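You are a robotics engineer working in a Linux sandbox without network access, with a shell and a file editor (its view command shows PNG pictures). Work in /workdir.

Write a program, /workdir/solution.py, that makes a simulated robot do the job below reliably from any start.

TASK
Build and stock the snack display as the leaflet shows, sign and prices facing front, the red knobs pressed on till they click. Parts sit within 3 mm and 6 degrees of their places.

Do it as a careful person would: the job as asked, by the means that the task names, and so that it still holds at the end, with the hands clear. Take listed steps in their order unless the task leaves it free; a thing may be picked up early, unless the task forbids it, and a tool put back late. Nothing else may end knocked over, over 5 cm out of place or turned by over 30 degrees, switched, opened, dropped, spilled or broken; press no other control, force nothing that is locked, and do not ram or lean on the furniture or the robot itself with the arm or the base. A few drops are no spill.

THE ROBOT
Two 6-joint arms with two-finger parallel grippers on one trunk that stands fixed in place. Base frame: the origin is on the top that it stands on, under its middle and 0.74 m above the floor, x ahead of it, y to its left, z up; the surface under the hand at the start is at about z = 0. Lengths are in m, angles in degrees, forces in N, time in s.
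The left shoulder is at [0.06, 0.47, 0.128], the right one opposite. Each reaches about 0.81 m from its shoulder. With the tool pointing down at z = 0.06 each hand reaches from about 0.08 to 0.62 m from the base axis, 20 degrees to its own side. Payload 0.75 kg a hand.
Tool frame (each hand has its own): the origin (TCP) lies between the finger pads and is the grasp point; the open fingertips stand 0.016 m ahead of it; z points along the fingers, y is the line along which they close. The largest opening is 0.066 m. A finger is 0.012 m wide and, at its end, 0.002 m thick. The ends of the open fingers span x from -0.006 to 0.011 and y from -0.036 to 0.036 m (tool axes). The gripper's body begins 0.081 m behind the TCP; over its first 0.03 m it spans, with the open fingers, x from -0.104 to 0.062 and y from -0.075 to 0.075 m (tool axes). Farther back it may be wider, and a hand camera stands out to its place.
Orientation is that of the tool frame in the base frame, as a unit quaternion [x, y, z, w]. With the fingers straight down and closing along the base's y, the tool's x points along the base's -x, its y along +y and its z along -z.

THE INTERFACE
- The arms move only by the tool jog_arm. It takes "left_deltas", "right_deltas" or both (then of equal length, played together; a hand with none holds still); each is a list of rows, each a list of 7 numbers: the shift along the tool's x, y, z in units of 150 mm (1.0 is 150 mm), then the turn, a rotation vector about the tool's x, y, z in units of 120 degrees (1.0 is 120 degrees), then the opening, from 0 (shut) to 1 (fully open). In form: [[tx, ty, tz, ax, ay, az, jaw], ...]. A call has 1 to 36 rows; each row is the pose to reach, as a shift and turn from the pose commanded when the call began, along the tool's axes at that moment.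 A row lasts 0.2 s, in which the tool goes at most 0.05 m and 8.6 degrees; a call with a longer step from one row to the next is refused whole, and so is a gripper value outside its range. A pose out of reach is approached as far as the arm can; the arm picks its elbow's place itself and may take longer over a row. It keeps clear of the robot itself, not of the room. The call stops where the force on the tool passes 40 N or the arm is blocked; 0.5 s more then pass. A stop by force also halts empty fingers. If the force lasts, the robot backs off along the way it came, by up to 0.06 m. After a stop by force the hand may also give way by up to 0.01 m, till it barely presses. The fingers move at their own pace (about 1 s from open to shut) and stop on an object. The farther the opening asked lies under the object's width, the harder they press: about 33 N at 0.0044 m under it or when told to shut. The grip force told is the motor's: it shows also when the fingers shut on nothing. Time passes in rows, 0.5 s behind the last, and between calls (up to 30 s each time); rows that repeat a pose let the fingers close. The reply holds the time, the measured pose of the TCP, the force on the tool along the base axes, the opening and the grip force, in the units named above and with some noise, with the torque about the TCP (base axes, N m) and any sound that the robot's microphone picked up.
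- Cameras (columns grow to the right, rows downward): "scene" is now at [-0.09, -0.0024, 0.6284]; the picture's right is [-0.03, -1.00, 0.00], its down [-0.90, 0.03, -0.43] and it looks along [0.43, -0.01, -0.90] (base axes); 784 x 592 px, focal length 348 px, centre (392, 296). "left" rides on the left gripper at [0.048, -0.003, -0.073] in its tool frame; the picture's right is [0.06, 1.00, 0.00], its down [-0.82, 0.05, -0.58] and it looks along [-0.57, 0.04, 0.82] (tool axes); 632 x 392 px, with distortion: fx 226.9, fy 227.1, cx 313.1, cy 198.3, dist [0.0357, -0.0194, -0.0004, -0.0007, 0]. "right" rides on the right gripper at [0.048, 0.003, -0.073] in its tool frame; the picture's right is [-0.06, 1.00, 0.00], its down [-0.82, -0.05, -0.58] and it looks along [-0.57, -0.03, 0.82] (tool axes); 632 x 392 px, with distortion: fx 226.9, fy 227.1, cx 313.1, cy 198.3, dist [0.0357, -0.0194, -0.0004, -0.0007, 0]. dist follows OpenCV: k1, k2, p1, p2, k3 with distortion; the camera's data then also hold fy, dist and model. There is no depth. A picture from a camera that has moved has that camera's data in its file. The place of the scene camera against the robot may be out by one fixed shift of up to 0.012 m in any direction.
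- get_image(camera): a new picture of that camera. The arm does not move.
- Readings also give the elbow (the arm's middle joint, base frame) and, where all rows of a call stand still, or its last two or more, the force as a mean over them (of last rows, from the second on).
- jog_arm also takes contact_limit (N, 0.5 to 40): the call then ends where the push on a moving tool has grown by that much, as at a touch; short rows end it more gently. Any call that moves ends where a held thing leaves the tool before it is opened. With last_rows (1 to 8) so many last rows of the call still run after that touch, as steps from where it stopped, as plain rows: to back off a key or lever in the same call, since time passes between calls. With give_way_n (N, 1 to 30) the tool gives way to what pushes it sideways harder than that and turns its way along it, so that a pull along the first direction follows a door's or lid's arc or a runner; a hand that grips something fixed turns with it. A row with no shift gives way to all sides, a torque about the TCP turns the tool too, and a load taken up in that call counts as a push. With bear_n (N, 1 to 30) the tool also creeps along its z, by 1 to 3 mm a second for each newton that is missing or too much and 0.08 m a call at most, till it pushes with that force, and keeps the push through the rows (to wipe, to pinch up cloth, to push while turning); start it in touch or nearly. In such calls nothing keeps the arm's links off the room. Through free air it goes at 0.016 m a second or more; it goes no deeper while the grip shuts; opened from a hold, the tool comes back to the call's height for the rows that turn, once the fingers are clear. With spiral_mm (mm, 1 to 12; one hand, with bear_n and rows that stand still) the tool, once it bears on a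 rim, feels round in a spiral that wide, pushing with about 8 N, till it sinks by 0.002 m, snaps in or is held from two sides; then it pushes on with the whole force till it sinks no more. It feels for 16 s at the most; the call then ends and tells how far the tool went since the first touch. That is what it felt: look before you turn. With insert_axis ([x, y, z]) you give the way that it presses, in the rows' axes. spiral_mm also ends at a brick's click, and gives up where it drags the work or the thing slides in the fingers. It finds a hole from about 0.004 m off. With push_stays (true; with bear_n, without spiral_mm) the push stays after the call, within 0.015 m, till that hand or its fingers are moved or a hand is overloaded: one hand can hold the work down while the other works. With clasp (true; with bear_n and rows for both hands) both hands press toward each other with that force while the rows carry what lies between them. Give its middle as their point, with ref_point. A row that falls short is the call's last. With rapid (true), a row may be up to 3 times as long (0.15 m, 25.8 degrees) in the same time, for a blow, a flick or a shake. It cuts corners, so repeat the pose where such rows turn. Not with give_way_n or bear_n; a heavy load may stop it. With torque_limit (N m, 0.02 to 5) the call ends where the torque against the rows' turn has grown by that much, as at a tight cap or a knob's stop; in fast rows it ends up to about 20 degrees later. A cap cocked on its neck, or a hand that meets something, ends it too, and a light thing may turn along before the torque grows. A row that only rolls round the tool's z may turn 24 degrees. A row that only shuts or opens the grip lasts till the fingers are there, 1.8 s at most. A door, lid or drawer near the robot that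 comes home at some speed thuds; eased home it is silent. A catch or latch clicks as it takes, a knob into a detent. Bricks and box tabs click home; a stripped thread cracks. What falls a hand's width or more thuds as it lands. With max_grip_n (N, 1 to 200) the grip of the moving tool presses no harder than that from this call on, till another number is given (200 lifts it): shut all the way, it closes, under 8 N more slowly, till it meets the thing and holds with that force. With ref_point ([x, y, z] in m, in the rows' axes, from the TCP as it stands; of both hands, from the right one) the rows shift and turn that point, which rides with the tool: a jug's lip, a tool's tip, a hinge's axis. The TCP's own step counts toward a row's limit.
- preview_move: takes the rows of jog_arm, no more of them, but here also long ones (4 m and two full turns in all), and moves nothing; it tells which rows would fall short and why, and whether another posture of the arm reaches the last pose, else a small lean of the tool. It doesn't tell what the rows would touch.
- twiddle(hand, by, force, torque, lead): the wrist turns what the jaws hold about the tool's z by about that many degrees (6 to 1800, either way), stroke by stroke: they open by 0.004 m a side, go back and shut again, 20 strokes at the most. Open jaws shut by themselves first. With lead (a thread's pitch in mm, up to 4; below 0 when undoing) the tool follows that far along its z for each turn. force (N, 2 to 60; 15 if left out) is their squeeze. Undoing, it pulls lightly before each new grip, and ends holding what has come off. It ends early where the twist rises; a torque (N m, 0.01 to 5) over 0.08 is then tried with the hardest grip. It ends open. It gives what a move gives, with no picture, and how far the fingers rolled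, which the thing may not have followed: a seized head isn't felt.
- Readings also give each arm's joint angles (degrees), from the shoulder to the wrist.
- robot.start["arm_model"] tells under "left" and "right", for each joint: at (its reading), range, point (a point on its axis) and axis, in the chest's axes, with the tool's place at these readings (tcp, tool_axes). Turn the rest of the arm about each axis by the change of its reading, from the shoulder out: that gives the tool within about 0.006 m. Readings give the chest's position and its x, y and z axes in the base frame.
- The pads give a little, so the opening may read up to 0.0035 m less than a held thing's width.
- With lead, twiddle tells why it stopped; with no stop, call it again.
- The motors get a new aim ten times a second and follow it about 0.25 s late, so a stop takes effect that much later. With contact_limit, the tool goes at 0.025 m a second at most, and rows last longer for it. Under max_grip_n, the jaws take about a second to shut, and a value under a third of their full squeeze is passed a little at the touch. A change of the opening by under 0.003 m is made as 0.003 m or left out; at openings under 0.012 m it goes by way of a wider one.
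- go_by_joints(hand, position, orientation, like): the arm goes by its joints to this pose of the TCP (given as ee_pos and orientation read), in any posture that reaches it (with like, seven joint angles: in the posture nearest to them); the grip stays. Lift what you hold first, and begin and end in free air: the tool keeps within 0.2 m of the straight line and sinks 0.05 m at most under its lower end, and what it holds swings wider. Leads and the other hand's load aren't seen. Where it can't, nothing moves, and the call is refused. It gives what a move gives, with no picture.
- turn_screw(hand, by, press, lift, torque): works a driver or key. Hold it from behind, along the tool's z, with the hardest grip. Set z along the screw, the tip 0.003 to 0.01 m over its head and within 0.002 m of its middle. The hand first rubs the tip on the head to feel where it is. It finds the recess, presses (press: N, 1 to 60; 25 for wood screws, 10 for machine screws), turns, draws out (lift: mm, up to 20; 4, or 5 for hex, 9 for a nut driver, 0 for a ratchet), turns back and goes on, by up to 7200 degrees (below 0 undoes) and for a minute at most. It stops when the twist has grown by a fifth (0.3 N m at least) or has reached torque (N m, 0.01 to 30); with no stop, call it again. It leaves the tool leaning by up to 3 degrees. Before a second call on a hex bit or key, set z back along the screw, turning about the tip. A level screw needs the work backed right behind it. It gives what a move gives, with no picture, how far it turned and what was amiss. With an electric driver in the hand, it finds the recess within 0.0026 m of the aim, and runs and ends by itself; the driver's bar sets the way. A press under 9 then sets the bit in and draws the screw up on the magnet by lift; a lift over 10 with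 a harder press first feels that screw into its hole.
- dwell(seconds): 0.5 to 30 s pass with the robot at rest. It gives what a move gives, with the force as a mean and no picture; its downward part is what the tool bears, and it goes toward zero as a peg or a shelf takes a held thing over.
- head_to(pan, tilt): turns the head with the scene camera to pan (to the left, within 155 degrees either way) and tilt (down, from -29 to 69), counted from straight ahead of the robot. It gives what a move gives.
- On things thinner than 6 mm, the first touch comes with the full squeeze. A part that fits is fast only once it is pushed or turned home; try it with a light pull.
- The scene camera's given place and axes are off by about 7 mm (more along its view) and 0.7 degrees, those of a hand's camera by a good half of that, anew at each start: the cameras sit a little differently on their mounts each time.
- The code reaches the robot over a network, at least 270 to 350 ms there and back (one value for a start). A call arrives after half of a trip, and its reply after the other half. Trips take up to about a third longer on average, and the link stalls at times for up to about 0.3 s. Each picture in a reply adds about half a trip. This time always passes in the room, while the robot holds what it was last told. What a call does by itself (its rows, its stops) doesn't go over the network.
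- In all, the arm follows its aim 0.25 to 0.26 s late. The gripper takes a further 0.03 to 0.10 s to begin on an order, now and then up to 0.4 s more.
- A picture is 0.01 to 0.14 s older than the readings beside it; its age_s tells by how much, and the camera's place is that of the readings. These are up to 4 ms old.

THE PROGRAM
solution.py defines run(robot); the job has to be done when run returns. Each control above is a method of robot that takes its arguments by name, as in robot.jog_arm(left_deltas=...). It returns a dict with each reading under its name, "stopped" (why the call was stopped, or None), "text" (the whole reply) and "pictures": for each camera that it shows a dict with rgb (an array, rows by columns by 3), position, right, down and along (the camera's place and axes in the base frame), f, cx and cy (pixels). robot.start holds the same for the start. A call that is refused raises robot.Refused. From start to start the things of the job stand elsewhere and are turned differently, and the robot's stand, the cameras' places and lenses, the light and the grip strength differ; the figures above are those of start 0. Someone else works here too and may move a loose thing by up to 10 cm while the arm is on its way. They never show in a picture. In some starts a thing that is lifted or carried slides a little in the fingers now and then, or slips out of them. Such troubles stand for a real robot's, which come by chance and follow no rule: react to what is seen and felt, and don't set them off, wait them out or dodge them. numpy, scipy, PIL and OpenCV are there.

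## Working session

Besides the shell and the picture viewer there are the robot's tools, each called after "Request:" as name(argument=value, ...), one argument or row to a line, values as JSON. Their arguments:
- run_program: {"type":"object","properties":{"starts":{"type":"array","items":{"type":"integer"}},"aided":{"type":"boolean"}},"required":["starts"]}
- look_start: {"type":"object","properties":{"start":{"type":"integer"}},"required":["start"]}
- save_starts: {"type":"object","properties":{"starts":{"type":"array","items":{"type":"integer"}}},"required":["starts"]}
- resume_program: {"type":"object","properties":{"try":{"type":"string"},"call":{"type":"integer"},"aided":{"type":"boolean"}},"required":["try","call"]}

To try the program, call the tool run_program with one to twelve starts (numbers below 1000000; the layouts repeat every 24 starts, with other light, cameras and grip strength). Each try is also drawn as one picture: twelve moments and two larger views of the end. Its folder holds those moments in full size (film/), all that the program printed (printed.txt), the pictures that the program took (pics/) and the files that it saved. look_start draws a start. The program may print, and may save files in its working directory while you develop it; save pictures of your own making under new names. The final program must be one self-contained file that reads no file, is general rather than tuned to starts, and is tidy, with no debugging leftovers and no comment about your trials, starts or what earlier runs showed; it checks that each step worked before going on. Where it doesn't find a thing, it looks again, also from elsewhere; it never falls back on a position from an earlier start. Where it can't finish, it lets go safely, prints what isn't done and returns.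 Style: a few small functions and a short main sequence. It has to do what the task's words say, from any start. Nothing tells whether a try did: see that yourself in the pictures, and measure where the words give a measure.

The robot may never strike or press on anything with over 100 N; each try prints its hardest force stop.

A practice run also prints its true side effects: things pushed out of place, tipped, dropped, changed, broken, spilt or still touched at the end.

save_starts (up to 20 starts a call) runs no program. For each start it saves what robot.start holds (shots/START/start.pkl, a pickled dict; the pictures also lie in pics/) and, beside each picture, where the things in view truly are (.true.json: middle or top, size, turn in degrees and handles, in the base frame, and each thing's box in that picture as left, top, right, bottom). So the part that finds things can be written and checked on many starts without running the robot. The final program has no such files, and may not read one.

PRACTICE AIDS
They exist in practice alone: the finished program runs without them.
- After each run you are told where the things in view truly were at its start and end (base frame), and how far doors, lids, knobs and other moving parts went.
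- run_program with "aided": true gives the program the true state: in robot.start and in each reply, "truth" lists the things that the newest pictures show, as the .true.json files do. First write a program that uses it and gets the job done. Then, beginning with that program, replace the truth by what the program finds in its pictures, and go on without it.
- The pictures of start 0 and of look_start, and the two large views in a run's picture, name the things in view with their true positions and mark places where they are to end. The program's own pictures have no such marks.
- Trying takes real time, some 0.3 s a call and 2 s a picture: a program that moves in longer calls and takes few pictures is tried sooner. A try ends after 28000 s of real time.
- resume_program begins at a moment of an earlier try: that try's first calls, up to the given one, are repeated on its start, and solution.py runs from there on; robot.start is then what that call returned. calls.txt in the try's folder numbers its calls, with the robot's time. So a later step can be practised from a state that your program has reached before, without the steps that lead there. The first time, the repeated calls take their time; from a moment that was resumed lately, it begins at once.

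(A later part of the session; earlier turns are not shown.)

```bash
cd /workdir; ls; wc -l src/*.py dev/*.py; cat build.sh
```

```text
build.sh
dev
exp
leaf.py
pics
runs
shots
solution.py
src
start0
v
  130 src/a_geometry.py
  112 src/b_parts.py
  161 src/c_belief.py
  227 src/d_vision.py
  266 src/e_world.py
  264 src/f_plan.py
  127 src/g_arm.py
  224 src/h_job.py
    7 dev/lenient.py
  116 dev/log.py
 1634 total
#!/bin/bash
# usage: build.sh [extra dev files...]  -> solution.py
cd /workdir; python - "$@" <<'P'
import sys,glob
parts=[open(f).read().strip('\n') for f in sorted(glob.glob('src/*.py'))+sys.argv[1:]]
open('solution.py','w').write('\n\n\n'.join(parts)+'\n'); compile(open('solution.py').read(),'solution.py','exec')
P
wc -l solution.py
```

```bash
cd /workdir; cat src/a_geometry.py src/b_parts.py
```

```text
"""Builds and stocks the snack display.

All parts are known solids. Their outlines are fitted to the pictures, and one Kalman filter keeps the
poses of the parts together with the errors of the arms and cameras. Every part is then picked, measured
in the fingers, lined up over its seat, let in and checked, in the order of the leaflet.
"""
import itertools

import cv2
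import numpy as np
from scipy.spatial.transform import Rotation

MM, DEG = 0.001, np.pi / 180
X, Y, Z = 0, 1, 2
RANDOM = np.random.default_rng(1)


class Trouble(Exception):
    """A step did not work."""


# ---------------------------------------------------------------- poses (4 x 4, also in stacks)

def spin(axis, angle):
    T = np.zeros(np.shape(angle) + (4, 4)) + np.eye(4)
    i, j = (axis + 1) % 3, (axis + 2) % 3
    T[..., i, i] = T[..., j, j] = np.cos(angle)
    T[..., j, i], T[..., i, j] = np.sin(angle), -np.sin(angle)
    return T


def shift(x=0.0, y=0.0, z=0.0):
    p = np.stack(np.broadcast_arrays(x, y, z), -1)
    T = np.zeros(p.shape[:-1] + (4, 4)) + np.eye(4)
    T[..., :3, 3] = p
    return T


def pose(rotation, position):
    T = shift(*position)
    T[:3, :3] = rotation.as_matrix()
    return T


def inv(T):
    U = T.copy()
    U[..., :3, :3] = np.swapaxes(T[..., :3, :3], -1, -2)
    U[..., :3, 3:] = -U[..., :3, :3] @ T[..., :3, 3:]
    return U


def carry(T, points):
    return points @ np.swapaxes(T[..., :3, :3], -1, -2) + T[..., None, :3, 3]


def motion(step):
    """The pose reached by a shift and a rotation vector."""
    T = shift(*np.moveaxis(step[..., :3], -1, 0))
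    T[..., :3, :3] = Rotation.from_rotvec(step[..., 3:]).as_matrix()
    return T


def step_of(T):
    return np.concatenate([T[..., :3, 3], Rotation.from_matrix(T[..., :3, :3]).as_rotvec()], -1)


def adjoint(T):
    """Takes a small motion from the axes of T into the axes that T is given in."""
    R = T[:3, :3]
    return np.block([[R, np.cross(T[:3, 3], R.T).T], [np.zeros((3, 3)), R]])


def norm(v):
    return np.linalg.norm(v, axis=-1)


def unit(v):
    return v / (norm(v)[..., None] + 1e-12)


# ---------------------------------------------------------------- the arms

SIDES = {'left': 1.0, 'right': -1.0}
UPPER_ARM, CRANK, FOREARM, HAND = np.hypot(0.3, 0.06), np.arctan2(0.06, 0.3), 0.3, 0.1998
JOINT_AXES = (Z, Y, Y, Z, Y, Z)
JOINT_LOW = np.array([-55, -60, 23, -168, 12, -168]) * DEG
JOINT_HIGH = np.array([74.5, 66, 146, 168, 118, 168]) * DEG
OPENING = 0.066


def shoulder(side):
    return np.array([0.06, 0.47 * SIDES[side], 0.128])


def links(side, q):
    """The frames of the six joints and of the tool."""
    offsets = (shoulder(side), (0, 0, 0), (0.06, 0, 0.3), (0, 0, FOREARM), (0, 0, 0), (0, 0, 0))
    frames = [np.eye(4)]
    for k, (offset, axis) in enumerate(zip(offsets, JOINT_AXES)):
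        frames.append(frames[-1] @ shift(*offset) @ spin(axis, q[..., k] * (-SIDES[side] if axis == Z else 1)))
    return frames[1:] + [frames[-1] @ shift(z=HAND)]


def forward(side, q):
    return links(side, q)[-1]


def inverse(side, T):
    """The joint angles for tool poses; not a number beyond the arm's length."""
    wrist = T[..., :3, 3] - HAND * T[..., :3, Z] - shoulder(side)
    heading = np.arctan2(wrist[..., Y], wrist[..., X])
    cosine = (norm(wrist) ** 2 - UPPER_ARM ** 2 - FOREARM ** 2) / (2 * UPPER_ARM * FOREARM)
    elbow = np.arccos(np.where(abs(cosine) <= 1, cosine, np.nan))
    lift = np.arctan2(norm(wrist[..., :2]), wrist[..., Z]) - np.arctan2(FOREARM * np.sin(elbow), UPPER_ARM + FOREARM * cosine)
    M = spin(Y, -lift - elbow) @ spin(Z, -heading) @ T
    mirror = -SIDES[side]
    return np.stack([mirror * heading, lift - CRANK, elbow + CRANK, mirror * np.arctan2(M[..., Y, Z], M[..., X, Z]),
                     np.arccos(np.clip(M[..., Z, Z], -1, 1)), mirror * np.arctan2(M[..., Z, Y], -M[..., Z, X])], -1)


def joint_motions(side, q):
    """Column k: the motion, in base axes, of all that joint k carries."""
    return np.stack([adjoint(frame)[:, 3 + axis] * (-SIDES[side] if axis == Z else 1)
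                     for frame, axis in zip(links(side, q), JOINT_AXES)], 1)


def within_limits(q):
    return np.all((q > JOINT_LOW) & (q < JOINT_HIGH), -1)


# ---------------------------------------------------------------- the parts (mm; origin under the middle, front towards -y)

def disc(radius, x=0, y=0, corners=24):
    angles = np.arange(corners) * 2 * np.pi / corners
    return np.c_[x + radius * np.cos(angles), y + radius * np.sin(angles)]


def rect(width, depth, x=0, y=0, radius=0):
    corners = np.array([[1, 1], [-1, 1], [-1, -1], [1, -1]]) * [width / 2 - radius, depth / 2 - radius] + [x, y]
    if not radius:
        return corners
    return np.vstack([c + disc(radius, corners=16)[np.arange(4 * k, 4 * k + 5) % 16] for k, c in enumerate(corners)])


def prism(ring, low, high):
    return [(ring, low), (ring, high)]


def lathe(profile, x=0, y=0):
    return [(disc(radius, x, y, 24 if profile[0][0] > 5 else 12), z) for radius, z in profile]


def ball(radius, top):
    return lathe([(radius * np.cos(a), top - radius + radius * np.sin(a)) for a in np.r_[-60:76:15, 87] * DEG])


def block(width, depth, low, high, x=0, y=0, radius=0):
    """A box with rounded upright edges: middle, half sizes, radius."""
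    return np.array([x, y, (low + high) / 2, width / 2, depth / 2, (high - low) / 2, radius]) * MM


def post(radius, low, high, x=0, y=0):
    return block(2 * radius, 2 * radius, low, high, x, y, radius)


def faces_of(rings):
    """The corners of a convex solid, ring by ring, and the outward normals under, between and over the rings."""
    corners = np.array([np.c_[ring, np.full(len(ring), z)] for ring, z in rings]) * MM
    along = np.roll(corners, -1, 1) - corners
    cap = np.tile([0.0, 0.0, 1.0], (1, corners.shape[1], 1))
    return corners, np.concatenate([-cap, unit(np.cross(along[:-1] + along[1:], corners[1:] - corners[:-1])), cap])


class Shape:
    """Convex solids and the rims of holes, as points along their edges; blocks stand in for them in collisions."""

    def __init__(self, solids, rims=(), blocks=(), turns=2, tan=()):
        self.blocks, self.turns, self.planes, self.hulls = np.array(blocks), turns, [], []
        edges, painted = [], []
        for k, rings in enumerate(solids):
            corners, normals = faces_of(rings)
            sides = normals[1:-1]
            for edge in ((corners, np.roll(corners, -1, 1), normals[:-1], normals[1:]),
                         (corners[:-1], corners[1:], sides, np.roll(sides, 1, 1))):
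                edges.append(np.stack(edge, -2).reshape(-1, 4, 3))
                painted += [k not in tan] * len(edges[-1])
            flat = normals.reshape(-1, 3)
            self.planes.append(np.unique(np.c_[flat, (flat @ corners.reshape(-1, 3).T).max(1)].round(6), axis=0))
            self.hulls.append(corners.reshape(-1, 3))
        for ring, z in rims:
            corners, normals = faces_of(prism(ring, z, z + 1))
            edges.append(np.stack([corners[0], np.roll(corners[0], -1, 0), normals[-1], normals[-1]], 1))
            painted += [False] * len(ring)
        self.sample(np.vstack(edges), np.array(painted))
        self.corners = np.vstack(self.hulls)
        self.middle = (self.corners.min(0) + self.corners.max(0)) / 2
        self.outline = self.points[np.unique(np.round(self.points / (12 * MM)), axis=0, return_index=True)[1]]

    def sample(self, edges, painted):
        span = edges[:, 1] - edges[:, 0]
        counts = np.ceil(norm(span) / (1.5 * MM)).astype(int)
        k = np.repeat(np.arange(len(edges)), counts)
        share = np.concatenate([(np.arange(n) + 0.5) / n for n in counts])
        self.points, self.steps = edges[k, 0] + share[:, None] * span[k], span[k] / counts[k, None]
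        self.normals, self.painted = edges[k, 2:], painted[k]
        bend = (self.normals[:, 0] * self.normals[:, 1]).sum(1)
        self.sharp = (bend < 0.6) | ((bend > 0.9999) & (self.normals[:, 0, Z] > 0.9999))


PLATE, SOCKET, MAST_X, MAST_Y, PEG_X, FRONT_ROW, REAR_ROW, TAG_ROW, PITCH = 20, 14, 98, 78, 108, -36, 24, -82, 66
PEGS = [(s * PEG_X, y) for s in (-1, 1) for y in (FRONT_ROW, REAR_ROW)]
COLUMNS = {'pink': -PITCH, 'green': 0, 'blue': PITCH}
SHAPES = {
    'plinth': Shape([prism(rect(260, 204, radius=8), 0, PLATE)] + [lathe([(4, PLATE), (4, 31.5), (2.4, 36)], *at) for at in PEGS],
                    [(disc(12.5, s * MAST_X, MAST_Y), PLATE) for s in (-1, 1)] + [(rect(37, 15, x, TAG_ROW), PLATE) for x in COLUMNS.values()],
                    [block(260, 204, 0, PLATE)] + [post(4, PLATE, 36, *at) for at in PEGS], turns=1, tan=range(1, 5)),
    'mast': Shape([lathe([(12, 0), (12, 28)]), lathe([(9, 28), (9, 143)]), lathe([(6, 143), (6, 206), (5, 208)])], (),
                  [post(12, 0, 28), post(9, 28, 143), post(6, 143, 208)], turns=0),
    'header': Shape([prism(disc(11, s * MAST_X), 0, 55) for s in (-1, 1)] + [prism(rect(180, 6), 0, 55)],
                    [(disc(6.5, s * MAST_X), 55) for s in (-1, 1)],
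                    [post(11, 0, 55, s * MAST_X) for s in (-1, 1)] + [block(180, 6, 0, 55)]),
    'knob': Shape([lathe([(10.5, 0), (10.5, 10)]), ball(13.5, 32)], (), [post(13.5, 0, 32)], turns=0),
    'riser': Shape([lathe([(14, 0), (14, 40)]), lathe([(4, 40), (4, 50), (2.4, 54)])], (), [post(14, 0, 40), post(4, 40, 54)], turns=0),
    'shelf': Shape([prism(rect(240, 40, radius=4), 0, 24)],
                   [(disc(4.4, s * PEG_X, corners=12), 24) for s in (-1, 1)] + [(rect(53, 27, x), 24) for x in COLUMNS.values()],
                   [block(240, 40, 0, 24)]),
    'bag': Shape([[(rect(52, depth), z) for depth, z in ((26, 0), (26, 40), (19.3, 56), (3.3, 71.4))], prism(rect(52, 3.3), 71.4, 80)], (),
                 [block(52, 26, 0, 50), block(52, 21, 50, 62), block(52, 12, 62, 71), block(52, 4, 71, 80)]),
    'tag': Shape([prism(rect(36, 14), 0, 32)], (), [block(36, 14, 0, 32)]),
}
KIT = ([('plinth', 'black')] + [('header', 'yellow')] + 2 * [('shelf', 'white')] + [('bag', c) for c in COLUMNS for _ in (0, 1)]
       + [('tag', c) for c in COLUMNS] + 2 * [('knob', 'red')] + 2 * [('mast', 'tan')] + 2 * [('riser', 'tan')])


def fingers(width, whole=False):
    """The two fingers in the tool's axes, with or without their roots; only the edges that stand out against the room are kept."""
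    tip, root = ((-24.2, 23.3, 6.6, 28, -50), (0.1, 10.3, 0, 2, 15.7)), ((-29, 32, 7, 33, -72), (-24.2, 29, 6.6, 31, -48))
    shape = Shape([[(rect(b - a, outer - inner, (a + b) / 2, s * (width / MM + inner + outer) / 2), z) for a, b, inner, outer, z in sections]
                   for s in (-1, 1) for sections in (tip, root)[:1 + whole]], blocks=[block(20, 20, -50, 16)])
    shape.sharp[:] = False
    shape.normals[shape.points[:, Z] < np.where(shape.points[:, X] < 0, -48, -20) * MM] = 0
    return shape
```

```bash
cd /workdir; cat src/c_belief.py src/d_vision.py
```

```text
# ---------------------------------------------------------------- what is believed: one Kalman filter over all frames

class Filter:
    """The covariance of the errors of all frames, each of which owns six or more slots."""

    SIZE = 200

    def __init__(self):
        self.cov, self.frames, self.used = np.zeros((self.SIZE, self.SIZE)), [], 0

    def enrol(self, frame, count):
        self.frames.append(frame)
        self.used += count
        return slice(self.used - count, self.used)

    def update(self, rows, information, pull):
        """Takes in a measurement of rows @ errors, in information form."""
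        spread = self.cov @ rows.T
        gain = spread @ np.linalg.inv(np.eye(len(rows)) + information @ rows @ spread)
        self.cov -= gain @ information @ spread.T
        self.cov = (self.cov + self.cov.T) / 2
        errors = gain @ pull
        for frame in self.frames:
            frame.correct(errors)

    def relation(self, frame, viewer):
        """The pose of frame as seen from viewer, how it depends on the errors, and its covariance."""
        T = frame.pose()
        rows = adjoint(inv(T)) @ (frame.sensitivity() - (viewer.sensitivity() if viewer else 0))
        return inv(viewer.pose()) @ T if viewer else T, rows, rows @ self.cov @ rows.T


def doubt(xy, z, tilt, yaw):
    """A covariance from standard deviations in mm and degrees."""
    return np.diag(np.square([xy * MM, xy * MM, z * MM, tilt * DEG, tilt * DEG, yaw * DEG]))


class Frame:
    """An uncertain pose on a parent frame, or in the room."""

    def __init__(self, belief, parent, local, cov):
        self.belief, self.parent, self.local = belief, parent, local
        self.slots = belief.enrol(self, 6)
        self.loosen(cov)

    def base(self):
        return self.parent.pose() if self.parent else np.eye(4)

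    def inherited(self):
        return self.parent.sensitivity() if self.parent else np.zeros((6, Filter.SIZE))

    def pose(self):
        return self.base() @ self.local

    def sensitivity(self):
        rows = self.inherited()
        rows[:, self.slots] += adjoint(self.pose())
        return rows

    def correct(self, errors):
        self.local = self.local @ motion(errors[self.slots])

    def loosen(self, cov, axes=None):
        """Adds doubt, given along the frame's own axes or along those of a pose in the room."""
        A = np.eye(6) if axes is None else adjoint(inv(self.pose()) @ axes)
        self.belief.cov[self.slots, self.slots] += A @ cov @ A.T

    def fade(self, share):
        self.belief.cov[self.slots] *= share
        self.belief.cov[:, self.slots] *= share

    def reset(self, parent, local, cov, axes=None):
        self.parent, self.local = parent, local
        self.fade(0)
        self.loosen(cov, axes)

    def turn(self, T):
        """Names the frame's axes anew, as the part's symmetry allows."""
        change = np.eye(Filter.SIZE)
        change[self.slots, self.slots] = adjoint(inv(T))
        self.local, self.belief.cov = self.local @ T, change @ self.belief.cov @ change.T

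    def attach(self, parent):
        """Lets the frame ride on another parent from now on."""
        local, rows, _ = self.belief.relation(self, parent)
        change = np.eye(Filter.SIZE)
        change[self.slots] = rows
        self.belief.cov = change @ self.belief.cov @ change.T
        self.parent, self.local = parent, local

    def pin(self, viewer, target, cov):
        """Takes in that the frame stands at the target pose on viewer, within cov."""
        T, rows, _ = self.belief.relation(self, viewer)
        information = np.linalg.inv(cov)
        self.belief.update(rows, information, information @ step_of(inv(T) @ target))


class Tool(Frame):
    """The true pose of a hand: each joint is off by a constant and sags with its load; a small rest changes with posture."""

    REST = doubt(0.6, 0.6, 0.2, 0.2)

    def __init__(self, belief, side, q):
        self.side, self.q, self.faults = side, q, np.zeros(12)
        super().__init__(belief, None, np.eye(4), self.REST)
        self.fault_slots = slice(belief.used, belief.used + 12)
        belief.used += 12
        belief.cov[self.fault_slots, self.fault_slots] = np.diag(np.square(np.r_[1, 1, 1, 1.8, 1.8, 1.8, 0, 0.15, 0.2, 0.5, 0.5, 0] * DEG))

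    def influence(self, q):
        frames, motions = links(self.side, q), joint_motions(self.side, q)
        weights = [(6, frames[2]), (6, frames[4]), (5, frames[5] @ shift(z=0.1))]
        load = sum(newtons * np.r_[0, 0, -1, np.cross(T[:3, 3], [0, 0, -1])] @ motions * (np.arange(6) < carriers)
                   for (newtons, T), carriers in zip(weights, (2, 3, 6)))
        return np.c_[np.eye(6), np.diag(load)]

    def offsets(self, q):
        return self.influence(q) @ self.faults

    def base(self):
        return forward(self.side, self.q + self.offsets(self.q))

    def inherited(self):
        rows = np.zeros((6, Filter.SIZE))
        rows[:, self.fault_slots] = joint_motions(self.side, self.q) @ self.influence(self.q)
        return rows

    def correct(self, errors):
        super().correct(errors)
        self.faults = self.faults + errors[self.fault_slots]

    def move_to(self, q):
        share = np.exp(-norm(q - self.q) / (50 * DEG))
        self.q, self.local = q, motion(share * step_of(self.local))
        self.fade(share)
        self.loosen((1 - share ** 2) * self.REST)

    def reading_for(self, T):
        """The joint readings at which the hand truly stands at T."""
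        q = inverse(self.side, T @ inv(self.local))
        return q - self.offsets(q - self.offsets(q))


class Part(Frame):
    def __init__(self, belief, kind, colour):
        super().__init__(belief, None, np.eye(4), np.zeros((6, 6)))
        self.kind, self.colour, self.shape = kind, colour, SHAPES[kind]
        self.known, self.seated, self.print_votes = False, False, 0.0

    def __str__(self):
        return f'{self.colour} {self.kind}' if self.colour in COLUMNS else self.kind

    def middle(self):
        return carry(self.pose(), self.shape.middle[None])[0]

    def stand(self, T, xy, yaw):
        """Puts the part on the table, with doubt only about where and how turned."""
        self.known, self.seated, self.print_votes, self.parent, self.local = True, False, 0.0, None, T
        self.reset(None, T, doubt(xy, 0.2, 0.15, yaw), shift(*self.middle()))


# ---------------------------------------------------------------- pictures, and the fit of an outline to them

TABLE_RGB, TABLE_HUE = np.array([178, 130, 85], np.float32), 51
# Each colour as ramps (rises from, to; falls from, to) over hue in degrees, chroma and log brightness.
ANY = (-1e4, -1e3, 1e3, 1e4)
TINTS = {
    'pink': ((-60, -45, -10, 0), (0.25, 0.5, 1.4, 1.7), ANY),
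    'red': ((-12, -4, 18, 30), (0.65, 1.0, 8, 9), ANY),
    'yellow': ((60, 68, 92, 100), (0.6, 0.9, 8, 9), ANY),
    'green': ((100, 112, 155, 170), (0.25, 0.45, 8, 9), ANY),
    'blue': ((180, 195, 245, 260), (0.1, 0.3, 8, 9), ANY),
    'white': (ANY, (-2, -1, 0.16, 0.26), (4.65, 4.95, 8, 9)),
    'black': (ANY, (-2, -1, 0.16, 0.28), (0, 1, 4.8, 5.1)),
    'dark': (ANY, ANY, (0, 1, 4.3, 4.7)),
    'tan': ((54, 60, 78, 88), (0.18, 0.3, 0.75, 1.0), (4.0, 4.4, 8, 9)),
    'table': ((28, 38, 54, 59), (0.2, 0.3, 0.65, 0.8), (3.9, 4.3, 8, 9)),
}


def ramp(values, a, b, c, d):
    return np.clip(np.minimum((values - a) / (b - a), (d - values) / (d - c)), 0, 1)


def hue_chroma_light(rgb):
    log = np.log(rgb + 8)
    a, b = log[..., 0] - log[..., 1] - 0.02, log[..., 1] - log[..., 2] - 0.05
    return (np.arctan2(b, a) / DEG + 90) % 360 - 90, np.hypot(a, b), log.max(-1)


def wooden(rgb, around, leeway):
    hue, chroma, light = hue_chroma_light(rgb)
    return (abs(hue - around) < leeway) & (abs(chroma - 0.46) < 0.22) & (light > 4.3)


def table_hue(rgb):
    """The hue of the table near each pixel, which drifts with the light."""
    hue, around = hue_chroma_light(rgb)[0], TABLE_HUE
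    for leeway in (13, 8, 7):
        wood = wooden(rgb, around, leeway).astype(np.float32)
        around = (cv2.GaussianBlur(wood * hue, (0, 0), 8) + 0.02 * TABLE_HUE) / (cv2.GaussianBlur(wood, (0, 0), 8) + 0.02)
    return around


def lookup(image, pixels):
    """Interpolates an image at a table of pixels."""
    pixels = pixels.astype(np.float32)
    return cv2.remap(image, pixels[..., 0], pixels[..., 1], cv2.INTER_LINEAR, borderMode=cv2.BORDER_REPLICATE)


def pose_of_picture(data):
    return pose(Rotation.from_matrix(np.array([data['right'], data['down'], data['along']]).T), data['position'])


class Picture:
    """An undistorted picture, balanced so that the table has its usual colour."""

    def __init__(self, data, camera):
        self.camera, self.focal, self.centre = camera, data['f'], np.array([data['cx'], data['cy']])
        rgb = data['rgb']
        if 'dist' in data:
            lens, plain = (np.array([[self.focal, 0, data['cx']], [0, fy, data['cy']], [0, 0, 1]]) for fy in (data['fy'], self.focal))
            maps = cv2.initUndistortRectifyMap(lens, np.array(data['dist']), None, plain, rgb.shape[1::-1], cv2.CV_32FC1)
            rgb = cv2.remap(rgb, *maps, cv2.INTER_CUBIC, borderMode=cv2.BORDER_REPLICATE)
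        rgb = cv2.GaussianBlur(rgb.astype(np.float32), (0, 0), 0.7)
        small = cv2.resize(rgb, None, fx=0.25, fy=0.25, interpolation=cv2.INTER_AREA)
        for leeway in (18, 9):
            wood = wooden(small * camera.gain, TABLE_HUE, leeway) & (small[..., 0] < 245)
            if wood.mean() > 0.12:
                camera.gain = TABLE_RGB / np.median(small[wood], 0)
        self.rgb, self.size = rgb * camera.gain, np.array(rgb.shape[1::-1])
        hue, chroma, light = hue_chroma_light(cv2.GaussianBlur(self.rgb, (0, 0), 0.7))
        drift = cv2.resize(table_hue(small * camera.gain), tuple(self.size)) - TABLE_HUE
        self.colours = hue - drift * (abs(hue - 60) < 30), chroma, light
        ray = unit(TABLE_RGB)
        self.vivid = 2 * self.rgb - (self.rgb @ ray)[..., None] * ray
        self.covered, self.cache = np.zeros(rgb.shape[:2], np.uint8), {}

    def tint(self, colour):
        """How much each pixel looks like the colour."""
        if colour not in self.cache:
            self.cache[colour] = np.prod([ramp(v, *r) for v, r in zip(self.colours, TINTS[colour])], 0).astype(np.float32)
        return self.cache[colour]

    def softened(self, colour, scale):
        if (colour, scale) not in self.cache:
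            self.cache[colour, scale] = cv2.GaussianBlur(np.dstack([self.vivid, self.tint(colour)]), (0, 0), 0.5 * scale)
        return self.cache[colour, scale]

    def project(self, points):
        return self.centre + self.focal * points[..., :2] / np.maximum(points[..., 2:], 0.01)

    def shows(self, pixels, border=5):
        inside = np.all((pixels > border) & (pixels < self.size - 1 - border), -1)
        column, row = np.moveaxis(np.where(inside[..., None], pixels, 0).round().astype(int), -1, 0)
        return inside & (self.covered[row, column] == 0)


def contrast(a, b):
    """Colour difference, as it would be in good light."""
    return norm(a - b) * 200 / (70 + (a + b).sum(-1) / 6)


def behind(planes, eye, points, margin):
    """Which points a convex solid, grown by margin, hides from the eye."""
    slope = (points - eye) @ planes[:, :3].T + 1e-12
    share = (planes[:, 3] + margin - planes[:, :3] @ eye) / slope
    return np.where(slope < 0, share, 0).max(1).clip(0) < np.where(slope > 0, share, 1).min(1).clip(None, 1)


class Outline:
    """The points of a shape's edges that a picture can show, with their pixels and outward normals."""

    def __init__(self, picture, shape, M, screens=(), gap=3.0):
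        eye = inv(M)[:3, 3]
        facing = (shape.normals * (eye - shape.points)[:, None]).sum(-1) > 0
        rim = facing[:, 0] != facing[:, 1]
        k = np.nonzero(rim | (facing.all(1) & shape.sharp))[0]
        seen = carry(M, shape.points[k])
        along = picture.project(seen + shape.steps[k] @ M[:3, :3].T) - picture.project(seen)
        walked = np.floor(np.cumsum(np.minimum(norm(along) / gap, 1)))
        keep = (np.diff(walked, prepend=0) > 0) & (seen[:, Z] > 0.02)
        k, seen, along = k[keep], seen[keep], along[keep]
        keep = np.ones(len(k), bool)
        for planes in shape.planes:
            keep &= ~behind(planes, eye, shape.points[k], -0.2 * MM)
        self.whole = max(keep.sum(), 1)
        keep &= picture.shows(picture.project(seen))
        for planes, N, margin in screens:
            keep[keep] = ~behind(planes, N[:3, 3], carry(N, seen[keep]), margin)
        k, seen, along = k[keep], seen[keep], along[keep]
        self.points, self.pixels, self.outer = shape.points[k], picture.project(seen), rim[k] & shape.painted[k]
        across = unit(along)[:, ::-1] * [1, -1]
        outward = picture.project(seen + MM * shape.normals[k].sum(1) @ M[:3, :3].T) - self.pixels
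        self.normals = across * np.where((across * outward).sum(1) < 0, -1, 1)[:, None]
        ray = np.c_[self.normals, -(self.normals * seen[:, :2]).sum(1) / seen[:, Z]] * picture.focal / seen[:, 2:] @ M[:3, :3]
        self.slopes = np.c_[ray, np.cross(self.points, ray)]
        if not shape.turns:
            self.slopes[:, 5] = 0

    def __len__(self):
        return len(self.points)


def agreement(picture, colour, outline, poses, scale):
    """For each pose, how well the outline lies on edges that have the part's colour inside."""
    pixels = picture.project(carry(poses, outline.points))
    inner, outer = (lookup(picture.softened(colour, scale), pixels + s * (scale + 0.4) * outline.normals) for s in (-1, 1))
    edge = contrast(inner[..., :3], outer[..., :3])
    edge /= edge + 30
    marks = np.where(outline.outer, edge * (0.3 + 0.7 * inner[..., 3]) + 0.6 * (inner[..., 3] - outer[..., 3]), 0.8 * edge)
    return np.where(picture.shows(pixels, 2), marks, 0.25).mean(-1)


def search(picture, shape, colour, M, cov, screens, draws=500):
    """Narrows a cloud of poses, drawn from the doubt about M, down on the best agreement; returns the step from M."""
    values, vectors = np.linalg.eigh(cov)
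    root = vectors * np.sqrt(values.clip(0))
    mean, spread = np.zeros(6), np.eye(6) * 2.0
    for _ in range(7):
        outline = Outline(picture, shape, M @ motion(root @ mean), screens, 4.0)
        if len(outline) < 8:
            break
        scatter = np.median(norm(outline.slopes @ root @ np.linalg.cholesky(spread)))
        if scatter < 0.6:
            break
        cloud = RANDOM.multivariate_normal(mean, spread, draws, method='cholesky')
        thickness = picture.focal * 2 * np.median(shape.blocks[:, 3:5].min(1)) / carry(M, shape.middle[None])[0, Z]
        scale = int(2 ** np.clip(np.round(np.log2(min(scatter / 2.5, thickness / 4))), 0, 3))
        marks = agreement(picture, colour, outline, M @ motion(cloud @ root.T), scale) - 0.004 * (cloud ** 2).sum(1)
        best = cloud[np.argsort(-marks)[:draws // 25]]
        weights = np.linspace(1, 0.1, len(best)) ** 2
        mean = np.average(best, 0, weights)
        spread = 1.3 * np.cov(best.T, aweights=weights) + 0.06 * spread
    return root @ mean


def nearest_edges(picture, outline, reach):
    """How far along its normal each outline point finds an edge, and how clear that is."""
    offsets = np.arange(-reach - 1.5, reach + 1.6, 0.5)
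    lines = outline.pixels[:, None] + offsets[:, None] * outline.normals[:, None]
    beside = (outline.normals[:, ::-1] * [1, -1])[:, None]
    profile = sum(lookup(picture.vivid, lines + k * beside) for k in (-1, 0, 1)) / 3
    rise = norm(profile[:, 4:] - profile[:, :-4])
    before, here, after = rise[:, :-2], rise[:, 1:-1], rise[:, 2:]
    strength = contrast(profile[:, 5:-1], profile[:, 1:-5]) * (here >= before) * (here > after)
    at = np.arange(len(outline)), (strength / (strength + 25) * np.exp(-0.5 * (offsets[3:-3] / (0.6 * reach)) ** 2)).argmax(1)
    between = (before[at] - after[at]) / (before[at] - 2 * here[at] + after[at] - 1e-6)
    return offsets[3:-3][at[1]] + 0.25 * between.clip(-1, 1), ((strength[at] - 5) / 15).clip(0, 1)


class Fit:
    """The pose near M in which a shape's outline matches a picture, and what that tells beyond the prior."""

    NOISE, SWELL, FLOOR = 0.7, 0.3, doubt(0.12, 0.12, 0.08, 0.08)

    def __init__(self, picture, shape, colour, M, cov, screens=(), draws=500):
        self.step = search(picture, shape, colour, M, cov, screens, draws) if draws else np.zeros(6)
        self.quality = self.shown = self.count = 0
        for reach in (4, 3, 2, 2):
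            self.outline = outline = Outline(picture, shape, M @ motion(self.step), screens)
            if len(outline) < 8:
                return
            weights = self.settle(outline, *nearest_edges(picture, outline, reach), reach, cov)
        self.pose = M @ motion(self.step)
        self.count, self.shown, self.edges = len(outline), len(outline) / outline.whole, weights.mean()
        inside = lookup(picture.tint(colour), (outline.pixels - 2 * outline.normals)[None])[0]
        self.paint = inside[outline.outer].mean() if outline.outer.any() else 0.5
        self.quality = self.edges * min(1, 0.3 + self.paint)
        self.surprise = self.step @ np.linalg.solve(cov + np.linalg.inv(self.information + 1e-3 * np.eye(6)), self.step)

    def settle(self, outline, distances, clarity, reach, cov):
        """Robust least squares on the edges; all outer edges may swell together, as blur and glare make them."""
        slopes = np.c_[outline.slopes, outline.outer]
        aims = distances + outline.slopes @ self.step
        swell = 0.0
        for _ in range(5):
            weights = clarity / (1 + ((aims - slopes @ np.r_[self.step, swell]) / (0.45 * reach)) ** 2) ** 2
            H, b = (slopes.T * weights) @ slopes / self.NOISE ** 2, (slopes.T * weights) @ aims / self.NOISE ** 2
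            H[6, 6] += self.SWELL ** -2
            information, pull = H[:6, :6] - np.outer(H[6, :6], H[6, :6]) / H[6, 6], b[:6] - H[6, :6] * b[6] / H[6, 6]
            self.step = cov @ np.linalg.solve(np.eye(6) + information @ cov, pull)
            swell = (b[6] - H[6, :6] @ self.step) / H[6, 6]
        damping = np.linalg.inv(np.eye(6) + information @ self.FLOOR)
        self.information, self.pull = damping @ information, damping @ pull
        return weights
```

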